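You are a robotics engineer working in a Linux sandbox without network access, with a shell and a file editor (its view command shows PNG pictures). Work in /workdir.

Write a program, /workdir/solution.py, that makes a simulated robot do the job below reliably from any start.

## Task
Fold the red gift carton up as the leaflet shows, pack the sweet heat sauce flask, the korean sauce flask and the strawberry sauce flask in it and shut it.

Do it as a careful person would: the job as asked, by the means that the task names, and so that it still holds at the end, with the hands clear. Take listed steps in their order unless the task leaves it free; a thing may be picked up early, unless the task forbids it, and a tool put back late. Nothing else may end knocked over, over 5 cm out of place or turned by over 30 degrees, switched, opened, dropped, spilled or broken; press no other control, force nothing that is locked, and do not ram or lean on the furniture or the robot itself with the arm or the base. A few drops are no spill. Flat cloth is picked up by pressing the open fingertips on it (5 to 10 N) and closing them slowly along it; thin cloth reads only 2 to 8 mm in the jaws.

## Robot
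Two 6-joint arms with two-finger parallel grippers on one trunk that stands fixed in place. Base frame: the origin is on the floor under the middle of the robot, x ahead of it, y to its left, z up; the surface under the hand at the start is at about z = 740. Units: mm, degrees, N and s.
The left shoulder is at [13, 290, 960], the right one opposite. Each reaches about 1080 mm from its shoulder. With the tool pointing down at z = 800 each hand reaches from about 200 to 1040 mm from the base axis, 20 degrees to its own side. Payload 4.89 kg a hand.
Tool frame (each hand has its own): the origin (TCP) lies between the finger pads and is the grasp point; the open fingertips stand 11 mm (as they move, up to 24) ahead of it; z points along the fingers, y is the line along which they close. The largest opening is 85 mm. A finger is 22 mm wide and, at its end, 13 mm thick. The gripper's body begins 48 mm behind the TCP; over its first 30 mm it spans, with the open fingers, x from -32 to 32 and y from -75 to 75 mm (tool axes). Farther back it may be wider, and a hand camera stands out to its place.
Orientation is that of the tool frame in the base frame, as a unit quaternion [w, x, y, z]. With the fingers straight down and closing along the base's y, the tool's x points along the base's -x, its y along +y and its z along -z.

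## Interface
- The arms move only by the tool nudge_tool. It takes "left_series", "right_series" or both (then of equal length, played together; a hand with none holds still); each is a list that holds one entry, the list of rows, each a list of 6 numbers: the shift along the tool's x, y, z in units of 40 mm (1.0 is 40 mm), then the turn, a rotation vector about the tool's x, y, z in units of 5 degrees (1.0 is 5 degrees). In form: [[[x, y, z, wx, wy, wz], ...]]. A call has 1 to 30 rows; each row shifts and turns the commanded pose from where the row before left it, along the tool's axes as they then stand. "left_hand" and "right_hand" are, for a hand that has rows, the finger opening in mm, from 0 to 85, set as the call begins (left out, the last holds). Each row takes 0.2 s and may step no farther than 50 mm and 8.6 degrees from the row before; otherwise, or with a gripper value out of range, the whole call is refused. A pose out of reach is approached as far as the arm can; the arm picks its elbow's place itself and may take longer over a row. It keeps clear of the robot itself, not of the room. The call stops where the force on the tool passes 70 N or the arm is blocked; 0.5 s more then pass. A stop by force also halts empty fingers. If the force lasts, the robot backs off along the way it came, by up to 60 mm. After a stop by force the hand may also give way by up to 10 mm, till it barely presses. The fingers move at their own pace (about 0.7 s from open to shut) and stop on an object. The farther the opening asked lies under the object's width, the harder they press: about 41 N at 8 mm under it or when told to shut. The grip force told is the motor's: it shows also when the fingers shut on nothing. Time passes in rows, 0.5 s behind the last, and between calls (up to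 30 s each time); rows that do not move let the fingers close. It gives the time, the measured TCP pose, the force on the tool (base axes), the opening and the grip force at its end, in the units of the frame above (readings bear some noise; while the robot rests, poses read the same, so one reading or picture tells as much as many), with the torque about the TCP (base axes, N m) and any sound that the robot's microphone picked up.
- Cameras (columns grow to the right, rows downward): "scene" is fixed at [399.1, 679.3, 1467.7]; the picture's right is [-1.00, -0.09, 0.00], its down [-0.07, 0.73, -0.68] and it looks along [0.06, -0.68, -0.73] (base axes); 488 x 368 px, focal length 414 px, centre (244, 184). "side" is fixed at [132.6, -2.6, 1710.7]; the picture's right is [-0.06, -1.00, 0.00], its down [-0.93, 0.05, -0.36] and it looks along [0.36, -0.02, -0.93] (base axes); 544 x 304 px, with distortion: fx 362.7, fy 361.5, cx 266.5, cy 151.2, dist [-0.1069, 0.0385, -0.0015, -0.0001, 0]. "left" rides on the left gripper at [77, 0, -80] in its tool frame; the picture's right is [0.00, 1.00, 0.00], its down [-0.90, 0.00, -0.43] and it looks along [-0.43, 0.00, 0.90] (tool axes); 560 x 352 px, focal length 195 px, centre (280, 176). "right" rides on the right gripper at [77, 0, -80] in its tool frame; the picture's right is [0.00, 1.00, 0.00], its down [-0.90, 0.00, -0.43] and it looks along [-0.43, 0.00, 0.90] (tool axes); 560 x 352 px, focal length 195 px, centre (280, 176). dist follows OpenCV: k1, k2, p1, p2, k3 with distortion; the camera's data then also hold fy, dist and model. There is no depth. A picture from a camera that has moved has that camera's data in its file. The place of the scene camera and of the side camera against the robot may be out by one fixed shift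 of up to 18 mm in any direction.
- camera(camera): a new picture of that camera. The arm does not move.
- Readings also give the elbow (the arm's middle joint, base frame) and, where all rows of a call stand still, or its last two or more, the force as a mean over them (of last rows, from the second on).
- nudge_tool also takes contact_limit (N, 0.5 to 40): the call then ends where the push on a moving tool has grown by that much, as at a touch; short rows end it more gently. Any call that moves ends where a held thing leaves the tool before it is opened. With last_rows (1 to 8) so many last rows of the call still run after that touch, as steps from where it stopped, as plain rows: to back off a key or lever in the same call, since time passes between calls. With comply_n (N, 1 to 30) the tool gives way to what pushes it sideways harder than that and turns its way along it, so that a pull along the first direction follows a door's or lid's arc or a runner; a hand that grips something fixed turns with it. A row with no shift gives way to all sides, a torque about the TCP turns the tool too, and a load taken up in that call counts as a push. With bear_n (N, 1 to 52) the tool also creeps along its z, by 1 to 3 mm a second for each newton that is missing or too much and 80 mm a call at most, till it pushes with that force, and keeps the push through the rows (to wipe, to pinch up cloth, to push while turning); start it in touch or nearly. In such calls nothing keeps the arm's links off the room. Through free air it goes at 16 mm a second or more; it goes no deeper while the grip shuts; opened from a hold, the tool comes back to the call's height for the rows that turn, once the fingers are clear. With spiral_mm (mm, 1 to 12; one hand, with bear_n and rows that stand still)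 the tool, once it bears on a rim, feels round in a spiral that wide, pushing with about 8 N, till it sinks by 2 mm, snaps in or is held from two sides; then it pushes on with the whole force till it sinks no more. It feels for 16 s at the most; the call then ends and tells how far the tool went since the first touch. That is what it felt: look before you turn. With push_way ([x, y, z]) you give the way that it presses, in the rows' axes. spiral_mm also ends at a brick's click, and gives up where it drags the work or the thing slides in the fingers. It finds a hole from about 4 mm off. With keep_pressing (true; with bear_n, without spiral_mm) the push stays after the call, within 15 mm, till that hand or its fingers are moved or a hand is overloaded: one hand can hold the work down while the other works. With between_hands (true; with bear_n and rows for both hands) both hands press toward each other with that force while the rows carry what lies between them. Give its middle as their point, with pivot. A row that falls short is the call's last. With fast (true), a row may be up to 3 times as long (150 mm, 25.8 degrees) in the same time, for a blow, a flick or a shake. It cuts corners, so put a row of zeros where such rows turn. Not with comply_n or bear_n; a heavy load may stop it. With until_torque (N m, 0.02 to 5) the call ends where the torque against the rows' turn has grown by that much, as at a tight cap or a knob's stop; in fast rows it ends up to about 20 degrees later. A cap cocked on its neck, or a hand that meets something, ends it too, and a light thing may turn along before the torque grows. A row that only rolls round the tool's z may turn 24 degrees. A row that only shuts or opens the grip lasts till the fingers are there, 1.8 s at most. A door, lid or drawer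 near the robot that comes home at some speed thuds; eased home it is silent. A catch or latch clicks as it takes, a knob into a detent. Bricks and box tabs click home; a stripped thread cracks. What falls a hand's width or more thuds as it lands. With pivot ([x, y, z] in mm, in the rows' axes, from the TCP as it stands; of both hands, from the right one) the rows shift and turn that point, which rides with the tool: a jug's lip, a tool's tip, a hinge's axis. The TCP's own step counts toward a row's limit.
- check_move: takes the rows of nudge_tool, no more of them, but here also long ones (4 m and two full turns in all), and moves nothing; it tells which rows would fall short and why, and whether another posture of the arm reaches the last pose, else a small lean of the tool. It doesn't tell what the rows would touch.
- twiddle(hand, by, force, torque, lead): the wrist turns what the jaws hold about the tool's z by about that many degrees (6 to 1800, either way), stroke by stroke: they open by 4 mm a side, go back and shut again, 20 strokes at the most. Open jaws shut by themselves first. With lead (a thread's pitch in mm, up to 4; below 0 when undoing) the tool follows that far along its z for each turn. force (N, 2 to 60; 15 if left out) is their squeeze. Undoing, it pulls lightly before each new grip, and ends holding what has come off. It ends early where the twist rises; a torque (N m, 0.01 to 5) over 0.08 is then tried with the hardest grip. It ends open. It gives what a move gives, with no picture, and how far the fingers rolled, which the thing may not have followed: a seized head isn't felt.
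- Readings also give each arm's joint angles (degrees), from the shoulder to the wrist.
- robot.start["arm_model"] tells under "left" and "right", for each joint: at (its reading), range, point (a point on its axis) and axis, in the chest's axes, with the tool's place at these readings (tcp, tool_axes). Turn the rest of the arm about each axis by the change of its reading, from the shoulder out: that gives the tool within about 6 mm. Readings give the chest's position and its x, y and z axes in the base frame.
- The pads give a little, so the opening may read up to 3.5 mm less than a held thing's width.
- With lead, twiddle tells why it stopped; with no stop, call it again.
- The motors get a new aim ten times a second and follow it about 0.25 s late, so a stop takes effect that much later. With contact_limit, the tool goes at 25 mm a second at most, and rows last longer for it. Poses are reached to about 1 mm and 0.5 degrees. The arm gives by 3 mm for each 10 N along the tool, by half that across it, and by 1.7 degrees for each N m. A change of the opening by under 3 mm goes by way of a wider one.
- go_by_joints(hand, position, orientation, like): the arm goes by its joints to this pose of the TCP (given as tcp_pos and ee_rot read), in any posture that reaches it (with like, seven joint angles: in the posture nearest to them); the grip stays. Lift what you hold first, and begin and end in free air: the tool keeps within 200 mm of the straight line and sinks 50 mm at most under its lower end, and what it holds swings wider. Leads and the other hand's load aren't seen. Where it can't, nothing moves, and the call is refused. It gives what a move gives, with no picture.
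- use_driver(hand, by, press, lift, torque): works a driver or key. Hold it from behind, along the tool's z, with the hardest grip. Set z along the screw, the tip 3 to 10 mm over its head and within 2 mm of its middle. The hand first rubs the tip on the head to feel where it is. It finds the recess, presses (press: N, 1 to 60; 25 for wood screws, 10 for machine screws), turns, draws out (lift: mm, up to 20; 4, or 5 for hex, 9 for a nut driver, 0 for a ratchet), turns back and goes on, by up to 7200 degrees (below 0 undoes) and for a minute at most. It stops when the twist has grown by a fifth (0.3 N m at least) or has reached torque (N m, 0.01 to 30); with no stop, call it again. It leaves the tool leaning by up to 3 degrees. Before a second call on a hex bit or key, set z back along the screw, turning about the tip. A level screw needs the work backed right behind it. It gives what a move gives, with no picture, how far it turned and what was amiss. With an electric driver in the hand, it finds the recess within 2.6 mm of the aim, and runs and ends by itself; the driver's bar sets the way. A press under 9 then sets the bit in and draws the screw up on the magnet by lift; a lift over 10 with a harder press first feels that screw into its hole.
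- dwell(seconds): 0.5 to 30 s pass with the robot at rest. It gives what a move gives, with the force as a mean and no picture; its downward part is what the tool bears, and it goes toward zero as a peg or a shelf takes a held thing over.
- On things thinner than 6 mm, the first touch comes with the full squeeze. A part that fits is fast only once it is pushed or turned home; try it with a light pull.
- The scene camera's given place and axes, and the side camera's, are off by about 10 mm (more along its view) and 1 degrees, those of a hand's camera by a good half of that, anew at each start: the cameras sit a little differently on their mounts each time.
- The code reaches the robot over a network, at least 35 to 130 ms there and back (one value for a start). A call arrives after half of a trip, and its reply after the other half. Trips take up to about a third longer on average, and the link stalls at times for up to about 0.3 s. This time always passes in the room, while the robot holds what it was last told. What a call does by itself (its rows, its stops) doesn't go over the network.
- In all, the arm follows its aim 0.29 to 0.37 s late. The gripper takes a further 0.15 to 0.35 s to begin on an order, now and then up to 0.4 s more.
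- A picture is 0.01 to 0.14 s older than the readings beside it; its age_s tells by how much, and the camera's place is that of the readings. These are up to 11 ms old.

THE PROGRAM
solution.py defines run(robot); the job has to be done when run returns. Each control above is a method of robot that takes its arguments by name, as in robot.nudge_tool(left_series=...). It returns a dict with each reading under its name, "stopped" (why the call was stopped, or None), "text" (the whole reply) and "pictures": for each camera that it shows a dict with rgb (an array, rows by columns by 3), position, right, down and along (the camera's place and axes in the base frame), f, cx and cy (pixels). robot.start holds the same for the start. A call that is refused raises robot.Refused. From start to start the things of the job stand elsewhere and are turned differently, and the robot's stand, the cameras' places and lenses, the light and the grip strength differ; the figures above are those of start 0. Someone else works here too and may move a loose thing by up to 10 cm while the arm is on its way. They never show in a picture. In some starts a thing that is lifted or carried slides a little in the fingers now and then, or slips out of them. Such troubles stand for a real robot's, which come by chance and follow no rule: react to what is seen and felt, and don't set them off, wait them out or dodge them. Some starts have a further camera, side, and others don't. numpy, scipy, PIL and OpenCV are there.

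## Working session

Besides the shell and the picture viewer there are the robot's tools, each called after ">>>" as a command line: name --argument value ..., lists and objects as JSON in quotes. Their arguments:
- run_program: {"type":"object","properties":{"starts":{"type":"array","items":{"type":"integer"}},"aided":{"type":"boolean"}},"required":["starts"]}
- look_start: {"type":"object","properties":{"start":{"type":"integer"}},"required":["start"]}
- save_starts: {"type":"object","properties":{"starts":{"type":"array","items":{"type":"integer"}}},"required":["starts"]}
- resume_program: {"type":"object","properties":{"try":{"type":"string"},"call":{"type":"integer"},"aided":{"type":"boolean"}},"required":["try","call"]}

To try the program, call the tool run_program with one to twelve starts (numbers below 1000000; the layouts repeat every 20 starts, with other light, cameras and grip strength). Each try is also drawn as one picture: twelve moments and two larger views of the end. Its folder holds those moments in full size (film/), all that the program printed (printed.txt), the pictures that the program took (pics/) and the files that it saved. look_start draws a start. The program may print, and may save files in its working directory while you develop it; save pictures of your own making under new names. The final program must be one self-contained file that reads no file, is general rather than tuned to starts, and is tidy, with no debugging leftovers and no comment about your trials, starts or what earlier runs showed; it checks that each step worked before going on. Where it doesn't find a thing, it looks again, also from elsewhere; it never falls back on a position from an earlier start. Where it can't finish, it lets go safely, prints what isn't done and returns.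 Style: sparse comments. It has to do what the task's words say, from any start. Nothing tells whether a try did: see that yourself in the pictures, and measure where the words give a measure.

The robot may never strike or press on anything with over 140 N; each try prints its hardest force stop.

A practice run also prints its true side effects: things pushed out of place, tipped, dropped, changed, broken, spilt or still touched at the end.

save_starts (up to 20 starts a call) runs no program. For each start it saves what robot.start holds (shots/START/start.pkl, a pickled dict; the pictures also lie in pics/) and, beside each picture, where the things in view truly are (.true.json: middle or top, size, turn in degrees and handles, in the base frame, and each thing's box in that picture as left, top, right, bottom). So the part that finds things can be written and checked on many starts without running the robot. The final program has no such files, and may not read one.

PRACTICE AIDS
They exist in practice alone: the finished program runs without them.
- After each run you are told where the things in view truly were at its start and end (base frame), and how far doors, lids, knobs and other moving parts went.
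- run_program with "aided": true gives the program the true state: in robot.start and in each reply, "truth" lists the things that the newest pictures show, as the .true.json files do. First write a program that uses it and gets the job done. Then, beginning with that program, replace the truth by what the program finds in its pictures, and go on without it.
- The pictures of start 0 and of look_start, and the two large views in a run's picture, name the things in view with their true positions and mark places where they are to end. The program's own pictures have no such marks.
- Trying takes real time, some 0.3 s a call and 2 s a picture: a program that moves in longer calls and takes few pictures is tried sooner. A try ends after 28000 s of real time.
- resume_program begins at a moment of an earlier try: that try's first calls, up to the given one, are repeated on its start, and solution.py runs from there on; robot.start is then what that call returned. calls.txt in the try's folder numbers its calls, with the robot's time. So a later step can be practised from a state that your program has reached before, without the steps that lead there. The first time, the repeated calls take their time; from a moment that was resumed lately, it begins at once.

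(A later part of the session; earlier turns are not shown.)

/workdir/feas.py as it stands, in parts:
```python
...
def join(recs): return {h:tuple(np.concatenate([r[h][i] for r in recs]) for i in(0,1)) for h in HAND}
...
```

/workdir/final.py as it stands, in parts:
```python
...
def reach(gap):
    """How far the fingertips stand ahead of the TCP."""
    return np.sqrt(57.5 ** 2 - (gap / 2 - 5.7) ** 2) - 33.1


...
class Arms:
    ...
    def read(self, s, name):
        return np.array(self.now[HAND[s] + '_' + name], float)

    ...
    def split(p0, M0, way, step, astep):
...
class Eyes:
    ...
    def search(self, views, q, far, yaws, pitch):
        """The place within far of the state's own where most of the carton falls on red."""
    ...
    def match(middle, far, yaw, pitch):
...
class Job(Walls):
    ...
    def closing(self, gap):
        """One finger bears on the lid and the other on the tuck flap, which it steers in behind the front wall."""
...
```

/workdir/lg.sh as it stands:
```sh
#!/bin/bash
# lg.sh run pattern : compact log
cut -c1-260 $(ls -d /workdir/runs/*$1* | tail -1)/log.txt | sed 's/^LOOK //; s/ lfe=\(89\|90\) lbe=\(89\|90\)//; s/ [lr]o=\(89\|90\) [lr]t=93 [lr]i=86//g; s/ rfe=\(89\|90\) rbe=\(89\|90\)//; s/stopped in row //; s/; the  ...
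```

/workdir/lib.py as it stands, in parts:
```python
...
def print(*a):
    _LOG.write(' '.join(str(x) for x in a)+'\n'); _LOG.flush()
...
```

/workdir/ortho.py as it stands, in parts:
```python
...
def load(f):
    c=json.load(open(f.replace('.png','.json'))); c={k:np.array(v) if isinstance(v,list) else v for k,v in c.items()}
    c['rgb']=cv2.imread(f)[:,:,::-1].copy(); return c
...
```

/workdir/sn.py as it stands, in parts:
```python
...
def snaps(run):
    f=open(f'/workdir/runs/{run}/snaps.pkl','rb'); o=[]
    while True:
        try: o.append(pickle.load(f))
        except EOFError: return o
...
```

```bash
cd /workdir && ./lg.sh 053_start367 | grep -n "" | sed -n '/ shut:/,$p' | cut -c1-170 | head -62; grep -c "" runs/053_start375/log.txt; ./lg.sh 053_start375 | grep -n "FLASK" | head -3; python3 - <<'E'
import pickle
f=open('/workdir/runs/053_start375/snaps.pkl','rb'); S=[]
while True:
    try: S.append(pickle.load(f))
    except EOFError: break
for i,s in enumerate(S):
    if s['tag'].startswith(('seek','pick')):
        print(i,s['tag'],s['n'],[(t['name'][:6],t['centre'],t['yaw']) for t in s['truth'] if 'flask' in t['name'] or 'tray' in t['name']])
        if i>len(S)-30: break
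E
```

```text
373: shut:1298 go r [191.6 -39.1 206.7] F [0.3 -0.7 1.2] g 0.1 other [-0.7 -1. 27.2]
374: hold_rim:1226 approach r [87.4 -16. 92.4] F [0.1 0. -0.5] g 0.1 other [-0.8 -0.7 26.8]
375:hold_rim:1226 p102 t691 0.96 [528.9 238.4 -92.4] moved 3 err [0.6 -0.1] 0.6 | fr=86 ba=83 li=7 fl=57 lw=95 rw=94
376: hold_rim:1227 hold_down r [88.4 -17.6 73.1] F [-0.6 -0.2 -0.9] g 0.1 other [-0.7 -0.8 25.6]
377: hold_rim:1227 hold_down r [86.6 -17. 70.9] F [4. -3.6 13. ] g 0.1 other [-1.1 -0.2 25.8]
378: hold_rim:1227 hold_down r [86.5 -16.9 70.8] F [4.1 -2.9 19.1] g 0.1 other [-0.7 0.6 25.1]
379: hold_rim:1227 hold_down r [86.5 -16.9 70.8] F [2.6 -2.4 24.3] g 0.1 other [-1.2 0.3 25.7]
380: lift:665 go l [-87.3 -16. 83.5] F [0.8 -0.1 -0.8] g 0.0 other [3. -1.7 24.8]
381: close:1265 approach l [-8.8 58.3 213.6] F [1.1 1.1 1. ] g 56.3 other [4.9 -1. 25.2]
382:close:1265 p104 t701 0.92 [529.7 239.1 -92.6] moved 1 err [-0.1 0.7] 0.4 | fr=85 ba=84 li=7 fl=54 lw=95 rw=93
383: STOP 9 (left hand): the held thing left the tool
384: close:1267 go r [86.1 -16.6 70.8] F [6.7 -3.9 16.4] g 0.1
385: close:1267 go r [86. -16.6 70.7] F [4.7 -4.3 22.1] g 0.1
386: close:1267 go r [86. -16.5 70.7] F [2.6 -2.2 24. ] g 0.1
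387: STOP 6 (left hand): the held thing left the tool
388: close:1267 go r [85.1 -16.7 71.2] F [4.7 -2.7 14.8] g 0.1 other [0.5 0.7 4.5]
389: close:1267 go r [85. -16.7 71. ] F [6.3 -2.7 22.3] g 0.1 other [-1.3 0.1 4.7]
390: close:1267 go r [85.1 -16.7 71.1] F [4.8 -3.6 24.4] g 0.1 other [-1.4 0.2 4.2]
391: STOP 3 (left hand): the held thing left the tool
392: close:1267 go r [84. -16.2 71. ] F [6.5 -4. 15.1] g 0.1
393: close:1267 go r [83.8 -16. 70.9] F [6.3 -2.3 22.6] g 0.1 other [-1.6 0.9 2.4]
394: close:1267 go r [83.8 -16.1 70.9] F [2.7 -1.8 24.1] g 0.1
395: close:1267 go l [-9.1 -27.6 90.4] F [0.8 2.8 2. ] g 70.7 other [2. -2.7 24.1]
396: close:1269 go l [-9.3 -25.1 80.8] F [0. 2.6 9.4] g 58.5 other [2.2 -1.8 23.8]
397: close:1271 go l [-10.3 -18.1 142.3] F [-0.1 -0.8 -0.5] g 56.6 other [2.7 -2. 23.9]
398: lift:665 go r [82.6 -17.2 82.2] F [-0.4 -0. 0.1] g 0.1
399: inspect:1290 travel l [-160.4 -10.1 204. ] F [-0.2 -0.5 0.1] g 0.0
400: inspect:1290 travel r [162.2 -9.7 205.8] F [1. -0.7 0.7] g 0.1
401:inspect:1295 p108 t742 0.90 [528.9 240.8 -91.5] moved 5 err [1.2 -0.1] 0.5 | fr=86 ba=91 li=47 fl=56 lw=95 rw=94
402: hold_rim:1226 approach r [87.7 -15.7 92.2] F [-0.3 0.7 0.1] g 0.1
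403:hold_rim:1226 p110 t744 0.91 [529.2 240.9 -91.2] moved 1 err [1. 0.2] 0.8 | fr=86 ba=91 li=48 fl=54 lw=95 rw=94
404: hold_rim:1227 hold_down r [86.4 -16. 71.9] F [0.3 -0.6 -0.5] g 0.1
405: hold_rim:1227 hold_down r [85.8 -16. 71.3] F [2.6 -3.1 13.5] g 0.1
406: hold_rim:1227 hold_down r [85.7 -15.9 71.1] F [4.6 -1.5 21.4] g 0.1
407: hold_rim:1227 hold_down r [85.6 -15.9 71.1] F [1.6 -1.5 24.8] g 0.1
408: reopen:1279 approach l [-7.7 -123. 107.5] F [-0.6 0.3 -0.5] g 0.0 other [1.8 -1.7 24.4]
409:reopen:1279 p112 t753 0.90 [529.9 241.8 -91.7] moved 2 err [0.2 0.9] 0.3 | fr=84 ba=90 li=47 fl=54 lw=95 rw=94
410: reopen:1280 go l [-10.3 -66. 191.7] F [-0.6 1.2 -0.3] g 0.0 other [1.6 -1.5 24.3]
411: reopen:1281 go l [-139.7 -67. 190.7] F [0. -0.3 0.9] g 0.0 other [2.4 -1.6 24.8]
412: lift:665 go r [87.7 -16.5 78.9] F [-0.3 -0.3 -0.4] g 0.1
413: inspect:1290 travel l [-160.7 -8.3 206.2] F [0.3 -0.4 0.1] g 0.0
414: inspect:1290 travel r [159. -11.1 207.9] F [-0. 0.1 -0.7] g 0.1
415:inspect:1295 p116 t765 0.96 [529.1 241.3 -91.4] moved 1 err [0.7 0.1] 0.6 | fr=87 ba=82 li=28 fl=60(65) lw=96 rw=96
416: hold_rim:1226 approach r [88. -15.6 90.1] F [-0.7 -0.5 -0.1] g 0.1
417:hold_rim:1226 p118 t767 0.96 [529.2 241.3 -91.2] moved 1 err [0.7 0.2] 0.8 | fr=86 ba=81 li=29(25) fl=60(65) lw=96 rw=99(95)
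418: hold_rim:1227 hold_down r [87.6 -15.6 73.6] F [0.4 -0.1 -0.3] g 0.1
419: hold_rim:1227 hold_down r [86. -16. 71.2] F [0.5 -2.2 11.3] g 0.1
420: hold_rim:1227 hold_down r [85.9 -16. 71. ] F [5.3 -3.6 20.1] g 0.1
421: hold_rim:1227 hold_down r [85.8 -16. 70.9] F [2.9 -3.2 23.6] g 0.1
422: hold_rim:1227 hold_down r [85.8 -15.8 71. ] F [3. -3.1 25.6] g 0.1
423: hold_rim:1231 shift r [85.7 -15.9 70.9] F [1.5 -1.7 24.9] g 0.1
424: reopen:1279 approach l [-8.4 -75.7 165.3] F [-0.4 -0. -0.1] g 0.0 other [0.4 -1. 25.7]
425:reopen:1279 p120 t777 0.79 [530. 241.9 -91.7] moved 3 err [0.1 1.1] 0.3 | fr=86 ba=82 li=28 fl=59(65) lw=96 lo=88 lt=93 li=86 rw=99(95)
426: reopen:1280 go l [-11.1 -60.5 188.1] F [-0.3 -0.4 0.4] g 0.0 other [1.4 -2.1 24.7]
427: reopen:1281 go l [-142.1 -61.1 188. ] F [0.7 -0.5 0.7] g 0.0 other [2.7 -1.1 25.7]
428: lift:665 go r [87.3 -18. 79. ] F [0.4 -0.4 0.3] g 0.1
429: inspect:1290 travel l [-159.1 -10. 205.1] F [-0.2 0.4 1. ] g 0.0
430: inspect:1290 travel r [162.8 -10.5 207.2] F [0.4 0.3 0. ] g 0.1
431:inspect:1295 p124 t788 0.90 [529.5 241. -91.3] moved 2 err [1. 0.5] 0.7 | fr=87 ba=82 li=22 fl=60(67) lw=95 lo=88 lt=93 li=86 rw=99(95)
432: hold_rim:1226 approach r [86.4 -15.2 93.2] F [-0.2 0.1 0. ] g 0.1
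433:hold_rim:1226 p126 t790 0.87 [529.4 241.2 -91.2] moved 1 err [0.8 0.4] 0.8 | fr=86 ba=83 li=21 fl=60(67) lw=96 lo=88 lt=93 li=86 rw=100(95)
434: hold_rim:1227 hold_down r [85.9 -13.8 72.2] F [0.9 -1.3 -1.2] g 0.1
511
266:FLASK sweet heat seek:1085 (array([575.2, -112.5]), 174) ([573.0, -113.0, 752.0], 175.0, 0)
268:FLASK sweet heat pick:1097 (array([591.1, -137.9]), 172) ([590.0, -138.0, 752.0], 171.0, 0)
270:FLASK sweet heat pick:1097 (array([591.2, -137.7]), 172) ([590.0, -138.0, 752.0], 171.0, 0)
74 seek:1085 290 [('sweet ', [573.0, -113.0, 752.0], 175.0), ('korean', [561.0, -194.0, 752.0], 168.0), ('strawb', [549.0, -275.0, 752.0], 174.0), ('cream ', [564.0, -195.0, 747.0], 172.0)]
75 pick:1097 292 [('sweet ', [590.0, -138.0, 752.0], 171.0), ('korean', [561.0, -194.0, 752.0], 168.0), ('strawb', [549.0, -275.0, 752.0], 174.0), ('cream ', [564.0, -195.0, 747.0], 172.0)]
76 pick:1097 294 [('sweet ', [590.0, -138.0, 752.0], 171.0), ('korean', [561.0, -194.0, 752.0], 168.0), ('strawb', [549.0, -275.0, 752.0], 174.0), ('cream ', [564.0, -195.0, 747.0], 172.0)]
77 pick:1097 303 [('sweet ', [590.0, -143.0, 752.0], 172.0), ('korean', [562.0, -193.0, 752.0], 168.0), ('strawb', [549.0, -275.0, 752.0], 174.0), ('cream ', [564.0, -194.0, 747.0], 172.0)]
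78 pick:1097 312 [('sweet ', [592.0, -139.0, 752.0], 169.0), ('korean', [563.0, -186.0, 752.0], 168.0), ('strawb', [549.0, -275.0, 752.0], 174.0), ('cream ', [564.0, -194.0, 747.0], 172.0)]
79 pick:1097 321 [('sweet ', [594.0, -132.0, 752.0], 168.0), ('korean', [565.0, -183.0, 752.0], 168.0), ('strawb', [550.0, -275.0, 752.0], 174.0), ('cream ', [564.0, -194.0, 747.0], 172.0)]
80 pick:1097 330 [('sweet ', [596.0, -130.0, 752.0], 167.0), ('korean', [567.0, -175.0, 752.0], 167.0), ('strawb', [550.0, -275.0, 752.0], 174.0), ('cream ', [564.0, -194.0, 747.0], 172.0)]
81 seek:1085 339 [('sweet ', [599.0, -119.0, 752.0], 167.0), ('korean', [570.0, -166.0, 752.0], 167.0), ('strawb', [550.0, -275.0, 752.0], 174.0), ('cream ', [564.0, -194.0, 747.0], 172.0)]
82 pick:1097 341 [('sweet ', [599.0, -119.0, 752.0], 167.0), ('korean', [570.0, -166.0, 752.0], 167.0), ('strawb', [550.0, -275.0, 752.0], 174.0), ('cream ', [564.0, -194.0, 747.0], 172.0)]
83 pick:1097 350 [('sweet ', [604.0, -101.0, 752.0], 167.0), ('korean', [573.0, -153.0, 752.0], 166.0), ('strawb', [550.0, -275.0, 752.0], 174.0), ('cream ', [564.0, -194.0, 747.0], 172.0)]
```

```bash
cd /workdir && for d in runs/04[6-9]_* runs/05*; do echo -n "$(basename $d): "; awk '/STOP.*left the tool/{n++; f=1; next} f&&/^  [a-z_]+:[0-9]+/{split($1,a,":"); printf "%s ",a[1]; f=0} END{print ""}' $d/log.txt; done; grep -h "close:" runs/04[6-9]_*/log.txt runs/05*/log.txt | grep " go l" | awk '{for(i=1;i<=NF;i++) if($i=="g") print $(i+1)}' | sort -n | uniq -c | tail -8
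```

```text
046_start200: tuck tuck 
046_start207: tuck tuck shut 
046_start213: ear tuck tuck 
046_start217: ear tuck tuck tuck shut shut 
047_start201: tuck tuck tuck tuck tuck tuck 
047_start205: lift lift lift tuck tuck tuck bear 
047_start211: tuck tuck tuck 
047_start216: lift ear 
048_start302: tuck tuck tuck stow 
048_start303: tuck bear tuck tuck 
048_start306: ear tuck tuck shut 
048_start308: front_wall ear tuck tuck tuck tuck shut 
049_start304: tuck tuck bear tuck 
049_start309: tuck tuck bear tuck tuck shut shut 
049_start310: tuck tuck tuck tuck tuck bear 
049_start312: tuck tuck tuck stow 
050_start305: tuck tuck tuck tuck 
050_start314: tuck tuck tuck tuck tuck bear 
050_start315: tuck tuck tuck 
050_start316: tuck bear tuck stow shut shut shut shut 
050_start318: tuck bear bear tuck 
050_start319: lift lift ear tuck tuck tuck 
050_start324: ear tuck tuck tuck tuck shut 
050_start332: tuck tuck 
051_start321: tuck tuck tuck bear shut 
051_start322: ear tuck tuck 
051_start323: tuck tuck tuck tuck 
051_start326: tuck tuck tuck tuck tuck tuck 
051_start327: tuck tuck shut 
051_start328: lift ear tuck tuck bear bear bear bear bear tuck 
051_start329: ear tuck 
051_start331: lift ear lift tuck tuck bear shut 
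051_start333: lift lift lift lift tuck tuck tuck tuck tuck shut 
051_start336: tuck tuck 
051_start337: lift ear tuck tuck tuck 
051_start339: tuck tuck 
052_start341: ear tuck tuck tuck tuck 
052_start344: ear tuck tuck tuck tuck tuck stow 
052_start352: tuck tuck 
052_start359: tuck tuck tuck stow 
053_start361: ear tuck tuck close 
053_start362: tuck stow close 
053_start364: ear tuck tuck tuck tuck tuck 
053_start367: tuck tuck tuck bear tuck close close close 
053_start370: tuck tuck tuck tuck 
053_start375: tuck tuck tuck 
053_start378: tuck tuck tuck tuck 
053_start379: tuck tuck 
      1 56.6
      1 56.8
      1 57.1
      3 57.5
      1 57.8
      1 58.3
      1 58.5
      1 70.7
```

```bash
cd /workdir && ./lg.sh 053_start367 | grep -n "" | sed -n '434,500p' | grep -v "hold_rim\|travel\|lift" | cut -c1-170; ./lg.sh 050_start316 | grep -n "" | sed -n '/ close:/,$p' | grep -v "hold_rim\|travel\|lift" | cut -c1-170 | head -20
```

```text
439: close:1265 approach l [-9.7 57.5 212.6] F [0.3 0.5 0.3] g 56.4 other [0.5 -1.7 24.6]
440:close:1265 p128 t799 0.89 [529.8 242.1 -91.5] moved 2 err [0.9 0.8] 0.5 | fr=86 ba=83 li=22 fl=64 lw=96 lo=88 lt=93 li=86 rw=98 ro=88 rt=93 ri=86
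441: close:1267 go l [-10. -28.7 86.8] F [-0.3 0.6 2.9] g 55.3 other [0.4 -1. 24.7]
442: close:1269 go l [-9.8 -26.2 80.8] F [-0.6 2.3 9.3] g 57.5 other [1. -0.3 24. ]
443: close:1271 go l [-10.8 -17.8 143.2] F [0.1 -0.4 -0.2] g 55.2 other [1. -0.7 23.7]
447:inspect:1295 p132 t824 0.89 [529.2 241.6 -90.9] moved 2 err [1.4 0.2] 1.1 | fr=86 ba=91 li=47 fl=57 lw=96 lo=88 lt=93(89) li=86(90) rw=99(95) ro=88 rt=93 ri=86
456: reopen:1279 approach l [-7.9 -122.4 105.6] F [1.2 0.1 0.3] g 0.0 other [1.4 0.3 24.6]
457:reopen:1279 p136 t837 0.89 [530.2 242.6 -91.4] moved 2 err [0.3 1.2] 0.6 | fr=84 ba=90 li=47 fl=56 lw=96 lo=88 lt=93 li=86 rw=99(95) ro=88 rt=93 ri=86
458: reopen:1280 go l [-11.4 -68.5 191.3] F [-0.1 0.1 0.3] g 0.0 other [1.5 0.7 23.5]
459: reopen:1281 go l [-142.3 -67.4 191.8] F [0. -0.7 0.5] g 0.0 other [0.5 0.8 24.4]
463:inspect:1295 p140 t848 0.81 [529.6 242.2 -91. ] moved 2 err [0.8 0.6] 1.0 | fr=86 ba=87 li=36 fl=64 lw=96 lo=88 lt=93(88) li=86 rw=99(95) ro=88 rt=93 ri=86
471: reopen:1279 approach l [-8.6 -102.7 135.2] F [-0.2 -0.4 0.4] g 0.0 other [1.4 -2.6 25.7]
472:reopen:1279 p144 t859 0.87 [529.7 243. -91.1] moved 1 err [-0. 0.7] -0.1 | fr=85 ba=85 li=37 fl=63 lw=96 lo=88 lt=93 li=86 rw=95 ro=88 rt=93 ri=86
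473: reopen:1280 go l [-11.1 -62.2 183.3] F [0.8 0. 1.3] g 0.0 other [2.3 -2.6 25.1]
474: reopen:1281 go l [-142.7 -63.6 185.6] F [-1.8 0.2 -0.8] g 0.0 other [3.3 -4.4 25.7]
478:inspect:1295 p148 t870 0.98 [529.6 243.2 -90.6] moved 2 err [0.8 0.6] 0.4 | fr=86 ba=83 li=7 fl=64 lw=99(95) lo=88 lt=93(88) li=86(92) rw=98 ro=88 rt=93 ri=86
479:FAILED the lid does not stay shut
480: let_go:1318 play l [-190.2 -7.9 332.7] F [-0.3 -0.2 0.2] g 62.2
481: let_go:1318 play r [191.3 -11.8 336.1] F [-0.7 1. -0.4] g 61.4
```

```bash
cd /workdir && cat mock.py | head -95; python3 - <<'E'
import pickle,glob,re
for d in sorted(glob.glob('/workdir/runs/05[13]_*')):
    f=open(d+'/snaps.pkl','rb'); S=[]
    while True:
        try: S.append(pickle.load(f))
        except EOFError: break
    C=[l.split() for l in open(d+'/calls.txt') if l[0].isdigit()]
    T={int(c[0]):(float(c[1]),c[3]) for c in C}
    L=open(d+'/log.txt').read().split('\n')
    for i,s in enumerate(S):
        if s['tag'].startswith(('close','shut')) and s['cam']=='right':
            n=s['n']; o=[]
            k=n+1
            while k in T and T[k][1]!='camera' and len(o)<16: o.append('%.1f'%(T[k][0]-T[k-1][0])); k+=1
            j=[j for j,l in enumerate(L) if l.startswith('LOOK') and ' p%d '%(i-1) in l]
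            st=[]
            if j:
                for l in L[j[0]+1:]:
                    if l.startswith('LOOK'): break
                    if 'STOP' in l: st.append(re.search(r'row (\d+)',l).group(1))
            if len(o)>3: print(d[-12:],s['tag'],' '.join(o),'stops',st,re.findall(r' (?:ba|li|fl)=\S+',L[j[0]])[:3] if j else '')
E
```

```text
"""kinematic stand-in for the robot: catches code errors, refusals and near collisions"""
import numpy as np,sys,pickle,kin,os,json,glob
from scipy.spatial.transform import Rotation as Rot
H={-1:'left',1:'right'}
class Refused(Exception): pass
class Mock:
    Refused=Refused
    def __init__(s,n):
        s.start=pickle.load(open(f'/workdir/shots/{n}/start.pkl','rb')); s.t=0; s.calls=0; s.w={}; s.pics=0
        s.T={t['name']:t for f in glob.glob(f'/workdir/shots/{n}/pics/*.true.json') for t in json.load(open(f))['things']}
        s.start['truth']=list(s.T.values())
        s.P={h:(np.array(s.start[H[h]+'_tcp_pos']),Rot.from_quat(np.roll(s.start[H[h]+'_ee_rot'],-1)).as_matrix()) for h in H}
        s.g={h:85. for h in H}; s.f={h:np.zeros(3) for h in H}; s.K={h:kin.ik(h,*s.P[h]) for h in H}; s.step=None
    def frames(s):
        f=sys._getframe(); o=[]
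        while f:
            if 'solution' in f.f_code.co_filename: o.append(f)
            f=f.f_back
        return o[::-1]
    def job(s): return [f.f_locals['self'] for f in s.frames() if 'self' in f.f_locals and hasattr(f.f_locals['self'],'O')] or [f.f_locals['s'] for f in s.frames() if hasattr(f.f_locals.get('s'),'O')]
    def reply(s,text=''):
        r=dict(time=s.t,stopped=None,text=text,pictures={})
        for h in H:
            p,M=s.P[h]; r.update({H[h]+'_tcp_pos':list(p),H[h]+'_ee_rot':list(np.roll(Rot.from_matrix(M).as_quat(),1)),H[h]+'_force':list(s.f[h]),H[h]+'_finger_gap':s.g[h],H[h]+'_joint angles':[0]*7,H[h]+'_grip_force':0})
        return r
    def note(s,k,v,t,at):
        if k not in s.w or v<s.w[k][0]: s.w[k]=(v,t,at)
    def flush(s):
        lim=dict(tip=3,reach=15,own=70,wrist=33,low=10,q7=6,sing=18,q4=3,arms=33,jump=-25,deep=-int(os.environ.get("DEEP",2790)))
        o='  '.join('%s %d %s@%d,%d,%d'%(k,v,t,*at) for k,(v,t,at) in s.w.items() if v<lim[k]); s.w={}
        if o: print('  %5.0f %-22s'%(s.t,s.step),o)
    def nudge_tool(s,left_series=None,right_series=None,left_hand=None,right_hand=None,**o):
        names=[f.f_code.co_name for f in s.frames()]; name='.'.join([n for n in names[1:] if n not in('play','go','<lambda>','f','<module>')][:3])
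        if name!=s.step: s.flush(); s.step=name
        S={h:v[0] for h,v in((-1,left_series),(1,right_series)) if v}; n={len(v) for v in S.values()}; assert len(n)==1; n=n.pop(); assert 1<=n<=30
        for h,g in((-1,left_hand),(1,right_hand)):
            if g is not None: assert 0<=g<=85 and h in S; s.g[h]=max(g,50 if 'pack' in names and g==0 else 0)
        J=s.job()[0]
        for h in S:
            p,M=s.P[h]; s.P[h]=(p-M@(M.T@s.f[h]*np.array([.15,.15,.3])),M); s.f[h]=np.zeros(3)
        for i in range(n):
            for h in S:
                r=np.array(S[h][i]); assert np.isfinite(r).all() and np.linalg.norm(r[:3])*40<=50 and np.linalg.norm(r[3:])*5<=8.6,(name,r)
                p,M=s.P[h]; s.P[h]=(p+M@r[:3]*40,M@Rot.from_rotvec(np.radians(r[3:]*5)).as_matrix())
                old=s.K[h]['q']; k=s.K[h]=kin.ik(h,*s.P[h]); t=H[h][0]; at=J.C.T@(s.P[h][0]-J.O)
                s.note('reach',817-k['D'],t,at); a=kin.own(k); s.note('own',a[0],t+a[1],at); a=kin.low(k); s.note('low',a[0],t+a[1],at); a=kin.wrist(k); s.note('wrist',a[0],t+a[1],at)
                p,M=s.P[h]; g=s.g[h]; s.note('tip',p[2]-740+M[2,2]*(np.sqrt(57.5**2-(g/2-5.7)**2)-33.1)-11*abs(M[2,0])-(g/2+13)*abs(M[2,1]),t,at)
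                s.note('q7',175-abs(k['q'][5]),t,at); s.note('sing',90-abs(k['q'][4]-90),t,at); a=kin.deep(k); s.note('deep',-a[0],t+a[1],at); s.note('q4',164-k['q'][2],t,at); s.note('jump',-abs(k['q']-old).max(),t,at)
            if i%2==(n-1)%2: s.note('arms',*kin.apart(s.K[-1],s.K[1]),at)
        if 'bear_n' in o:
            for h in S:
                p,M=s.P[h]; s.f[h]=-M@np.array(o.get('push_way',[0,0,1.]))*o['bear_n']
        s.t+=n*.2+.7; s.calls+=1
        return s.reply('click' if 'latch' in names and s.g[list(S)[0]]<12 else '')
    def go_by_joints(s,**a): s.t+=1; return s.reply()
    def dwell(s,seconds): s.t+=seconds; return s.reply()
    def camera(s,camera):
        s.pics+=1; r=s.reply(); r['pictures']={camera:s.start['pictures'][camera]}; return r
STUB="""
_B=Job
class Job(_B):
    def survey(s):
        m=s.robot; c=m.T['red gift carton']; V=[s.eyes.view(h,m.start['pictures'][HAND[h]]) for h in HAND]
        s.q[:3]=*c['centre'][:2],c['yaw']; s.table=Table(s.eyes.learn_wood(V,s.q),s.eyes.shape,s.q)
        for x, z, roll in ((560, 1020, 0), (470, 1050, -25), (400, 1000, 20), (640, 1080, 25), (450, 1100, 0)):
            s.play({h: [(vec(x, 110 - h * 215, z), turn(EZ, h * roll) @ tool(-EX))] for h in HAND})
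        s.eyes.fit=lambda v,q,*a,**k:Fit(q,q*0,.99,300)
    def picture(s,h): s.robot.pics+=1
    def shut(s):
        if __import__('os').environ.get('HALF'): s.expect({'lid':52,'flap':60,'back':88})
        super().shut()
    def inspect(s):
        s.eyes.favour=lambda *a:0; half=108<s.slope()<150; r=super().inspect()
        if half: s.expect({'lid':float(__import__('os').environ['HALF']),'flap':60}); return False
        return r
    def press(s,h,f): s.pressing[h]=f
    def keep_hold(s,m): pass
    def on_card(s,h): return True
    def felt(s,h): return super().felt(h)+EZ*20*(__import__('sys')._getframe(1).f_code.co_name=='back_wall')
    def drag(s,g,f): print('   drag',s.q[:3].round(),g.round()); super().drag(g,f)
    def bring(s,f):
        if POSES: s.q[:3]=POSES[not f]
        else: super().bring(f)
def find_flask(view,name,middle,far,top=21):
    t=MOCK.T[name+' sauce flask']; return (vec(*t['centre'][:2],761),t['yaw']) if far>50 else (vec(*middle[:2],top),0)
"""
if __name__=='__main__':
    os.chdir('/tmp'); src=open('/workdir/final.py').read()+STUB
    for n in sys.argv[1:]:
        n,_,poses=n.partition(':')
        print('start',n); m=Mock(int(n)); g=dict(MOCK=m,POSES=poses and eval(poses)); exec(compile(src,'solution.py','exec'),g); g['run'](m); m.flush(); print('  end',round(m.t),'s',m.calls,'calls',m.pics,'pictures')
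051_start321 shut:1280 1.7 2.4 3.1 1.0 3.6 stops [] [' ba=90', ' li=80(60)', ' fl=88(68)']
051_start322 shut:1280 1.8 3.1 3.2 0.9 3.7 stops [] [' ba=89', ' li=93(59)', ' fl=88(73)']
051_start322 shut:1280 1.8 3.2 3.1 0.9 3.8 stops [] [' ba=89', ' li=87(60)', ' fl=88(71)']
051_start322 shut:1280 4.9 4.3 4.1 2.5 3.2 0.9 3.9 stops [] [' ba=89', ' li=5', ' fl=65']
051_start323 shut:1280 1.8 2.5 3.2 1.0 4.0 stops [] [' ba=90', ' li=91(60)', ' fl=88(71)']
051_start326 shut:1280 1.7 2.6 3.1 0.9 3.7 stops [] [' ba=89', ' li=94(59)', ' fl=88(74)']
051_start327 shut:1280 1.8 2.6 3.1 1.0 3.7 stops [] [' ba=88', ' li=89(61)', ' fl=88(80)']
051_start328 shut:1280 1.7 2.5 3.1 0.9 3.8 stops [] [' ba=89', ' li=77(61)', ' fl=87(68)']
051_start328 shut:1280 5.1 4.2 4.1 2.5 3.1 1.0 3.7 stops [] [' ba=87', ' li=35', ' fl=62']
051_start329 shut:1280 1.7 2.5 3.1 0.8 3.7 stops [] [' ba=89', ' li=83(61)', ' fl=88(72)']
051_start331 shut:1280 1.9 2.5 3.1 0.9 3.7 stops [] [' ba=89', ' li=84(62)', ' fl=88(72)']
051_start333 shut:1280 1.8 2.5 3.2 0.9 3.8 stops [] [' ba=90', ' li=83(60)', ' fl=88(71)']
051_start336 shut:1280 1.7 2.6 3.1 0.9 3.7 stops [] [' ba=89', ' li=75(61)', ' fl=89(69)']
051_start337 shut:1280 1.8 2.6 3.1 1.0 3.8 stops [] [' ba=89', ' li=94(60)', ' fl=88(68)']
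051_start339 shut:1280 1.7 2.5 3.1 0.9 3.6 stops [] [' ba=89', ' li=84(58)', ' fl=88(73)']
053_start361 close:1265 4.9 4.4 2.8 1.4 1.3 1.3 2.1 2.4 3.0 0.9 2.8 stops ['12'] [' ba=85', ' li=7', ' fl=57']
053_start362 close:1265 4.9 4.5 2.9 1.5 1.3 1.3 2.1 2.5 3.1 1.0 2.9 stops ['12'] [' ba=85', ' li=4', ' fl=57']
053_start364 close:1265 5.8 4.6 4.1 2.4 3.1 1.1 3.7 stops [] [' ba=84', ' li=9', ' fl=55']
053_start367 close:1265 4.9 5.2 2.2 1.5 1.3 1.4 1.6 1.5 1.4 1.3 1.2 1.5 1.3 1.4 2.4 2.5 stops ['9', '6', '3'] [' ba=84', ' li=7', ' fl=54']
053_start367 close:1265 5.0 5.2 4.2 2.5 3.1 0.9 3.0 stops [] [' ba=83', ' li=22', ' fl=64']
053_start370 close:1265 4.9 5.9 4.2 2.5 3.1 1.7 3.9 stops [] [' ba=84', ' li=6', ' fl=56']
053_start378 close:1265 5.0 4.4 4.2 2.5 3.3 1.9 2.9 stops [] [' ba=85', ' li=5', ' fl=59']
053_start379 close:1265 4.9 4.5 4.1 2.5 3.1 0.8 2.9 stops [] [' ba=85', ' li=11', ' fl=58']
```

```bash
cd /workdir && cat > /tmp/c.py <<'E'
import sys; sys.argv=['x']
exec(open('/workdir/final.py').read())
np.set_printoptions(precision=1,suppress=True,linewidth=200)
class J(Job):
    def __init__(s): pass
    def slope(s): return 91
j=J(); way=j.closing(56)
W=[(p-M[:,2]*reach(56),M) for p,M in way]
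P=Arms.split(*W[0],W,8,4)
for i,(p,M) in enumerate(P):
    t=p+M[:,2]*reach(56); print(i+1,'tips',t[1:],'lean %.0f'%np.degrees(np.arctan2(-M[1,2],-M[2,2])),'lid finger',(t+M[:,1]*28)[1:],'flap finger',(t-M[:,1]*28)[1:])
E
python3 /tmp/c.py; ls runs/053_start367/film; cat runs/053_start367/printed.txt | tail -3
```

```text
1 tips [ 58.  211.3] lean 29 lid finger [ 82.5 197.7] flap finger [ 33.6 224.9]
2 tips [ 54.4 204.7] lean 29 lid finger [ 78.9 191.1] flap finger [ 29.9 218.3]
3 tips [ 50.7 198.2] lean 29 lid finger [ 75.2 184.6] flap finger [ 26.3 211.8]
4 tips [ 47.1 191.6] lean 29 lid finger [ 71.6 178. ] flap finger [ 22.6 205.2]
5 tips [ 43.5 185.1] lean 29 lid finger [ 67.9 171.4] flap finger [ 19.  198.7]
6 tips [ 39.8 178.5] lean 29 lid finger [ 64.3 164.9] flap finger [ 15.3 192.1]
7 tips [ 36.2 172. ] lean 29 lid finger [ 60.6 158.3] flap finger [ 11.7 185.6]
8 tips [ 32.4 171.5] lean 28 lid finger [ 57.1 158.3] flap finger [  7.7 184.6]
9 tips [ 28.7 171. ] lean 27 lid finger [ 53.6 158.3] flap finger [  3.7 183.7]
10 tips [ 25.  170.3] lean 26 lid finger [ 50.2 158. ] flap finger [ -0.2 182.5]
11 tips [ 21.2 169.5] lean 25 lid finger [ 46.7 157.8] flap finger [ -4.2 181.2]
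12 tips [ 17.6 168.4] lean 24 lid finger [ 43.3 157.2] flap finger [ -8.1 179.6]
13 tips [ 13.9 167.4] lean 22 lid finger [ 39.8 156.7] flap finger [-11.9 178.1]
14 tips [ 10.8 165.6] lean 21 lid finger [ 37.  155.7] flap finger [-15.4 175.4]
15 tips [  7.6 163.7] lean 19 lid finger [ 34.2 154.8] flap finger [-18.9 172.7]
16 tips [  4.6 161.7] lean 17 lid finger [ 31.4 153.7] flap finger [-22.2 169.7]
17 tips [  1.6 159.7] lean 15 lid finger [ 28.7 152.6] flap finger [-25.5 166.8]
18 tips [ -1.2 157.4] lean 13 lid finger [ 26.1 151.2] flap finger [-28.5 163.6]
19 tips [ -4.  155.2] lean 11 lid finger [ 23.5 149.9] flap finger [-31.5 160.5]
20 tips [ -6.7 152.8] lean 9 lid finger [ 21.  148.5] flap finger [-34.3 157.1]
21 tips [ -9.3 150.4] lean 7 lid finger [ 18.5 147. ] flap finger [-37.1 153.8]
22 tips [-10.6 147.4] lean 5 lid finger [ 17.3 145. ] flap finger [-38.5 149.8]
23 tips [-11.8 144.5] lean 3 lid finger [ 16.2 143.1] flap finger [-39.8 145.8]
24 tips [-13.6 138.3] lean -1 lid finger [ 14.4 138.8] flap finger [-41.5 137.9]
25 tips [-14.6 132. ] lean -4 lid finger [ 13.3 133.9] flap finger [-42.5 130.1]
26 tips [-13.4 128.4] lean -4 lid finger [ 14.5 130.6] flap finger [-41.4 126.2]
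27 tips [-12.  124.7] lean -5 lid finger [ 15.9 126.9] flap finger [-39.9 122.4]
28 tips [-10.3 121. ] lean -4 lid finger [ 17.6 123.1] flap finger [-38.2 118.8]
29 tips [ -8.3 117.3] lean -4 lid finger [ 19.6 119. ] flap finger [-36.3 115.5]
30 tips [ -6.1 113.4] lean -2 lid finger [ 21.9 114.4] flap finger [-34.1 112.4]
31 tips [ -3.7 109.9] lean -0 lid finger [ 24.3 110. ] flap finger [-31.7 109.7]
32 tips [ -1.3 106.5] lean 1 lid finger [ 26.7 105.8] flap finger [-29.3 107.2]
33 tips [  1.2 103.5] lean 3 lid finger [ 29.2 101.9] flap finger [-26.7 105.1]
34 tips [ -1.2 100. ] lean -0 lid finger [ 26.8 100.1] flap finger [-29.2  99.8]
35 tips [-3.4 96.2] lean -4 lid finger [24.5 98.1] flap finger [-31.3  94.4]
36 tips [-4.5 94.5] lean -6 lid finger [23.3 97.3] flap finger [-32.4  91.6]
37 tips [-5.6 92.7] lean -8 lid finger [22.1 96.6] flap finger [-33.4  88.9]
38 tips [-6.6 90.9] lean -10 lid finger [20.9 95.7] flap finger [-34.2  86. ]
39 tips [-7.6 89. ] lean -12 lid finger [19.7 94.8] flap finger [-35.   83.2]
40 tips [-8.5 87.1] lean -14 lid finger [18.6 93.9] flap finger [-35.7  80.3]
41 tips [-9.4 85.1] lean -16 lid finger [17.5 92.9] flap finger [-36.3  77.4]
42 tips [-11.3  87.5] lean -12 lid finger [16.1 93.5] flap finger [-38.6  81.5]
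43 tips [-13.1  90. ] lean -9 lid finger [14.5 94.2] flap finger [-40.8  85.8]
44 tips [-15.   92.5] lean -5 lid finger [12.9 94.9] flap finger [-42.9  90.1]
45 tips [-16.9  95.1] lean -1 lid finger [11.1 95.7] flap finger [-44.9  94.6]
46 tips [-18.8  97.9] lean 3 lid finger [ 9.1 96.6] flap finger [-46.8  99.1]
47 tips [-20.7 100.7] lean 6 lid finger [ 7.1 97.6] flap finger [-48.6 103.7]
48 tips [-22.6 103.5] lean 10 lid finger [ 4.9 98.7] flap finger [-50.2 108.4]
49 tips [-23.9 101. ] lean 10 lid finger [ 3.6 96.1] flap finger [-51.5 105.8]
50 tips [-25.5  97.5] lean 10 lid finger [ 2.1 92.6] flap finger [-53.  102.3]
51 tips [-26.7  93.9] lean 10 lid finger [ 0.8 89. ] flap finger [-54.3  98.7]
52 tips [-27.8  90.2] lean 10 lid finger [-0.2 85.3] flap finger [-55.3  95.1]
53 tips [-28.5  86.5] lean 10 lid finger [-1.  81.6] flap finger [-56.1  91.3]
00_0s.png
01_37s.png
02_62s.png
03_102s.png
04_153s.png
05_223s.png
06_279s.png
07_388s.png
08_539s.png
09_707s.png
10_784s.png
11_879s.png
Stopped: the lid does not stay shut. Not done: shut the lid.
```

```bash
cd /workdir && python3 - <<'E'
import glob,re,collections,numpy as np
for run in ('048','049','050','051','052','053'):
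    D=collections.defaultdict(list)
    for d in sorted(glob.glob(f'/workdir/runs/{run}_*')):
        L=open(d+'/log.txt').read().split('\n')
        for j,l in enumerate(L):
            m=re.match(r'  (\w+:\d+ \w+ [lr]) .* g ([\d.]+)',l)
            if m: D[m.group(1)].append((float(m.group(2)),d[-3:],j,any('STOP' in x for x in L[max(0,j-4):j])))
    for k,v in D.items():
        g=np.array([x[0] for x in v])
        for x in v:
            if (abs(g-x[0])<5).sum()<=max(1,len(g)//12) and len(g)>3 and not k.startswith(('pick','stow','lift','let_go','hold_side')): print(run,k,x,'median',np.median(g))
E
```

```text
048 ear:908 go l (20.1, '303', 112, False) median 8.0
048 bear:1008 go l (0.1, '303', 228, True) median 12.85
048 bear:1008 go l (0.1, '303', 229, True) median 12.85
049 tuck:1010 go l (51.7, '309', 247, False) median 17.45
050 tuck:1011 go r (31.6, '316', 236, True) median 16.85
051 ear:915 go l (68.0, '329', 141, True) median 7.75
051 ear:915 go l (69.1, '329', 142, True) median 7.75
053 tuck:1014 go r (31.7, '378', 229, True) median 16.55
053 bear:1022 go l (0.0, '367', 247, True) median 12.85
053 bear:1022 go l (0.0, '367', 248, True) median 12.85
053 close:1267 go l (70.7, '367', 394, True) median 56.1
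```

```bash
cd /workdir && sed -n 228,240p runs/050_start316/log.txt | cut -c1-170; echo; sed -n 221,232p runs/053_start378/log.txt| cut -c1-170; echo;  sed -n 134,146p runs/051_start329/log.txt| cut -c1-170; echo; sed -n 108,116p runs/048_start303/log.txt| cut -c1-170; echo; sed -n 232,250p runs/053_start367/log.txt| cut -c1-170;
```

```text
  inner_walls:1057 hold_down l [-29.6   0.5   2.6] F [-2.3 -7.2 29.8] g 0.0
  inner_walls:1057 hold_down l [-29.6   0.5   2.5] F [-2.3 -9.4 38.9] g 0.0
  tuck:1008 go r [61.4 -0.7 36.9] F [0.2 0.7 1.8] g 48.8 other [-2.1 -8.1 39.4]
  tuck:1010 go r [68.3  0.7 34.5] F [-0.4 -1.   1.2] g 37.0 other [-1.8 -8.4 38.5]
  tuck:1010 go r [73.5 -0.7 34.5] F [-7.3 -0.3 -1.1] g 24.7 other [-1.9 -8.7 38.2]
  tuck:1010 go r [77.8 -0.4 32.9] F [-6.9 -0.6 -2.4] g 16.7 other [-0.7 -8.4 38.4]
   STOP stopped in row 1 (right hand): the held thing left the tool; the commanded pose is now the measured one
  tuck:1011 go l [-29.7   2.    2.7] F [-2.8 -3.9 27.6] g 0.0 other [0.2 2.9 1.5]
  tuck:1011 go l [-29.6   2.1   2.5] F [-5.4 -6.9 39.2] g 0.0 other [0.5 3.  1.7]
  tuck:1011 go r [79.1 20.4 24.9] F [-1.4 -1.4  0.4] g 31.6 other [-2.3 -6.6 40.8]
  bear:1019 go r [78.2 20.2 14.3] F [-0.9 -2.5 12.8] g 18.0 other [-2.2 -4.7 38.4]
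  bear:1019 go r [78.2 20.8 13.8] F [ 0.5 -3.4 19.6] g 17.2 other [-2.3 -4.1 38. ]
   STOP stopped in row 6 (right hand): the held thing left the tool; the commanded pose is now the measured one

  tuck:1013 go r [69.5  1.2 33.3] F [-0.1 -0.9  0.6] g 35.5 other [-0.5 -4.6 33.3]
   STOP stopped in row 2 (right hand): the held thing left the tool; the commanded pose is now the measured one
  tuck:1013 go l [-28.5  -0.7   2.5] F [-2.9 -7.8 28.8] g 0.0
  tuck:1013 go l [-28.6  -0.6   2.5] F [-1.3 -5.7 36.6] g 0.0
  tuck:1013 go r [73.7 -0.2 35.1] F [-2.8  1.3  0. ] g 24.6 other [-1.6 -6.1 36.8]
   STOP stopped in row 2 (right hand): the held thing left the tool; the commanded pose is now the measured one
  tuck:1013 go l [-29.1   0.5   2.7] F [-4.  -4.9 28.3] g 0.0
  tuck:1013 go l [-29.1   0.5   2.6] F [-0.7 -5.3 37. ] g 0.0
  tuck:1013 go r [78.9 -0.3 33.5] F [-1.8  1.5  0.6] g 16.9 other [-0.1 -5.7 36.3]
  tuck:1014 go r [79.2 22.8 24.8] F [-0.1 -1.3 -0.5] g 31.7 other [-0.2 -4.4 37.1]
  bear:1022 go r [78.5 22.4 14.6] F [-1.1 -2.2 12.6] g 17.7 other [-0.6 -3.3 36.5]
  bear:1022 go r [78.6 22.4 14.1] F [-0.  -2.3 19.4] g 17.7 other [-0.4 -3.  36.4]

  ear:915 go r [45.6 35.2 44.1] F [ 6.  -2.6  0.5] g 10.5 other [-1.8 -4.  34.8]
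  ear:916 go r [81.6 31.9 90.4] F [-0.4 -0.4 -0.8] g 9.6 other [-1.3 -2.6 35.4]
LOOK ear:918 p40 t245 0.87 [546.1 251.8 -85.7] moved 3 err [ 2.2 -0. ] 0.3 | fr=80 ba=71 li=-48 lfe=76 lbe=76 rfe=-40 rbe=77
  ear:912 approach r [101.5 -79.3  82.3] F [ 0.1  0.5 -0.3] g 49.6 other [-1.2 -3.6 35. ]
LOOK ear:912 p42 t250 0.85 [544.9 251.4 -86.1] moved 2 err [ 2.5 -1.2] -0.1 | fr=80 ba=70 li=-48 lfe=78 lbe=76 rfe=-39 rbe=78
  ear:913 go r [107.9 -63.6  43.1] F [ 0.2 -0.7  0. ] g 49.6 other [-1.6 -2.8 35.6]
  ear:914 go r [107.1 -65.   42.8] F [0.  0.1 0.3] g 6.5 other [-1.7 -2.3 35.1]
   STOP stopped in row 5 (right hand): the held thing left the tool; the commanded pose is now the measured one
  ear:915 go l [-142.1    2.2    6.8] F [ 0.  -2.9 27. ] g 68.0
  ear:915 go l [-141.8    1.9    6.4] F [-1.3 -2.4 34.4] g 69.1
  ear:915 go r [ 43.8 -35.9  45.6] F [-1.   1.1  0.9] g 6.8 other [-0.9 -2.5 34.9]
  ear:916 go r [ 80.6 -32.3  90.4] F [0.5 0.2 0.7] g 9.1 other [-0.9 -2.3 33.7]
LOOK ear:918 p44 t267 0.90 [545.8 251.  -85.8] moved 1 err [ 2.  -0.3] 0.2 | fr=79 ba=69 li=-45 lfe=78 lbe=75 rfe=76 rbe=78

  ear:900 approach l [-147.2   79.    71.1] F [-0.6 -0.1  0.2] g 56.7 other [11.7 -6.2 39.4]
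LOOK ear:900 p28 t203 0.83 [520.8 252.9 -88.2] moved 1 err [0.1 0.8] -0.2 | fr=92 ba=82 li=-42 lfe=-40 lbe=-38 rfe=-40 rbe=-38
  ear:901 go l [-107.8   75.2   33.8] F [-0.5 -0.1  0. ] g 56.7 other [11.  -5.7 38.4]
  ear:902 go l [-108.6   58.2   37.5] F [-0.2  1.3 -0.2] g 30.3 other [11.3 -5.9 38.6]
  ear:907 go l [-108.6   56.2   37.2] F [-0.1  0.4 -0.4] g 7.0 other [11.1 -5.8 38.4]
  ear:908 go l [-43.9  36.8  45.5] F [-0.8 -1.5  0.8] g 20.1 other [ 8.1 -5.  38.5]
  ear:909 go l [-81.9  30.7  89.5] F [-0.7 -0.5 -0.2] g 9.1 other [ 6.1 -2.8 36.1]
LOOK ear:911 p30 t221 0.94 [521.7 255.7 -88.1] moved 3 err [-0.6  0.7] -0.1 | fr=93 ba=80 li=-43 lfe=-41 lbe=79 rfe=-39 rbe=-37
  ear:905 approach l [-102.8  -78.8   82.5] F [ 1.  -0.1  0.2] g 49.7 other [ 5.8 -3.9 37.3]

   STOP stopped in row 2 (right hand): the held thing left the tool; the commanded pose is now the measured one
  tuck:1013 go l [-29.1   0.    2.5] F [-3.  -5.7 27.9] g 0.0
  tuck:1013 go l [-29.1   0.    2.3] F [-2.  -4.1 38.6] g 0.0
  tuck:1013 go r [76.8 -0.2 33.2] F [-4.3  0.7 -0.3] g 16.7 other [-1.3 -3.8 38.6]
   STOP stopped in row 3 (right hand): the held thing left the tool; the commanded pose is now the measured one
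  tuck:1014 go l [-29.    1.2   2.6] F [-5.6 -7.2 31.1] g 0.0
  tuck:1014 go l [-29.1   1.2   2.6] F [-0.2 -1.8 35.8] g 0.0
   STOP stopped in row 4 (right hand): the held thing left the tool; the commanded pose is now the measured one
   STOP stopped in row 4 (left hand): the force on the tool passed its limit at 70 N (the readings are from after the stop); the commanded
  tuck:1014 go l [-29.6   1.7   4.2] F [-1.  -0.4  3.4] g 0.0
  tuck:1014 go l [-30.    1.9   2.6] F [-2.3 -7.1 28.1] g 0.0 other [ 3.1  1.8 -0.2]
  tuck:1014 go l [-30.    1.9   2.4] F [-3.6 -7.1 39.3] g 0.0 other [3.9 0.7 0.5]
  tuck:1014 go r [78.6 19.3 26. ] F [-0.4 -3.7 -0.3] g 16.5 other [-3.4 -7.1 41.3]
  bear:1022 go r [78.2 20.7 13.9] F [-0.2 -1.5 12.5] g 17.8 other [-3.2 -6.1 39.3]
   STOP stopped in row 4 (right hand): the held thing left the tool; the commanded pose is now the measured one
  bear:1022 go r [78.  21.1 13.7] F [ 3.9 -1.7 18.4] g 16.8 other [-0.1 -1.8  7.1]
  bear:1022 go l [-30.2   2.5   2.6] F [-2.7 -6.1 28.8] g 0.0 other [ 3.3 -0.2 18.9]
  bear:1022 go l [-30.2   2.6   2.5] F [-3.5 -5.9 36.9] g 0.0 other [ 2.9 -0.1 18.6]
  bear:1022 go r [79.3 21.5 13.5] F [10.  -2.4 45.9] g 14.6 other [-4.2 -4.8 36.1]
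```

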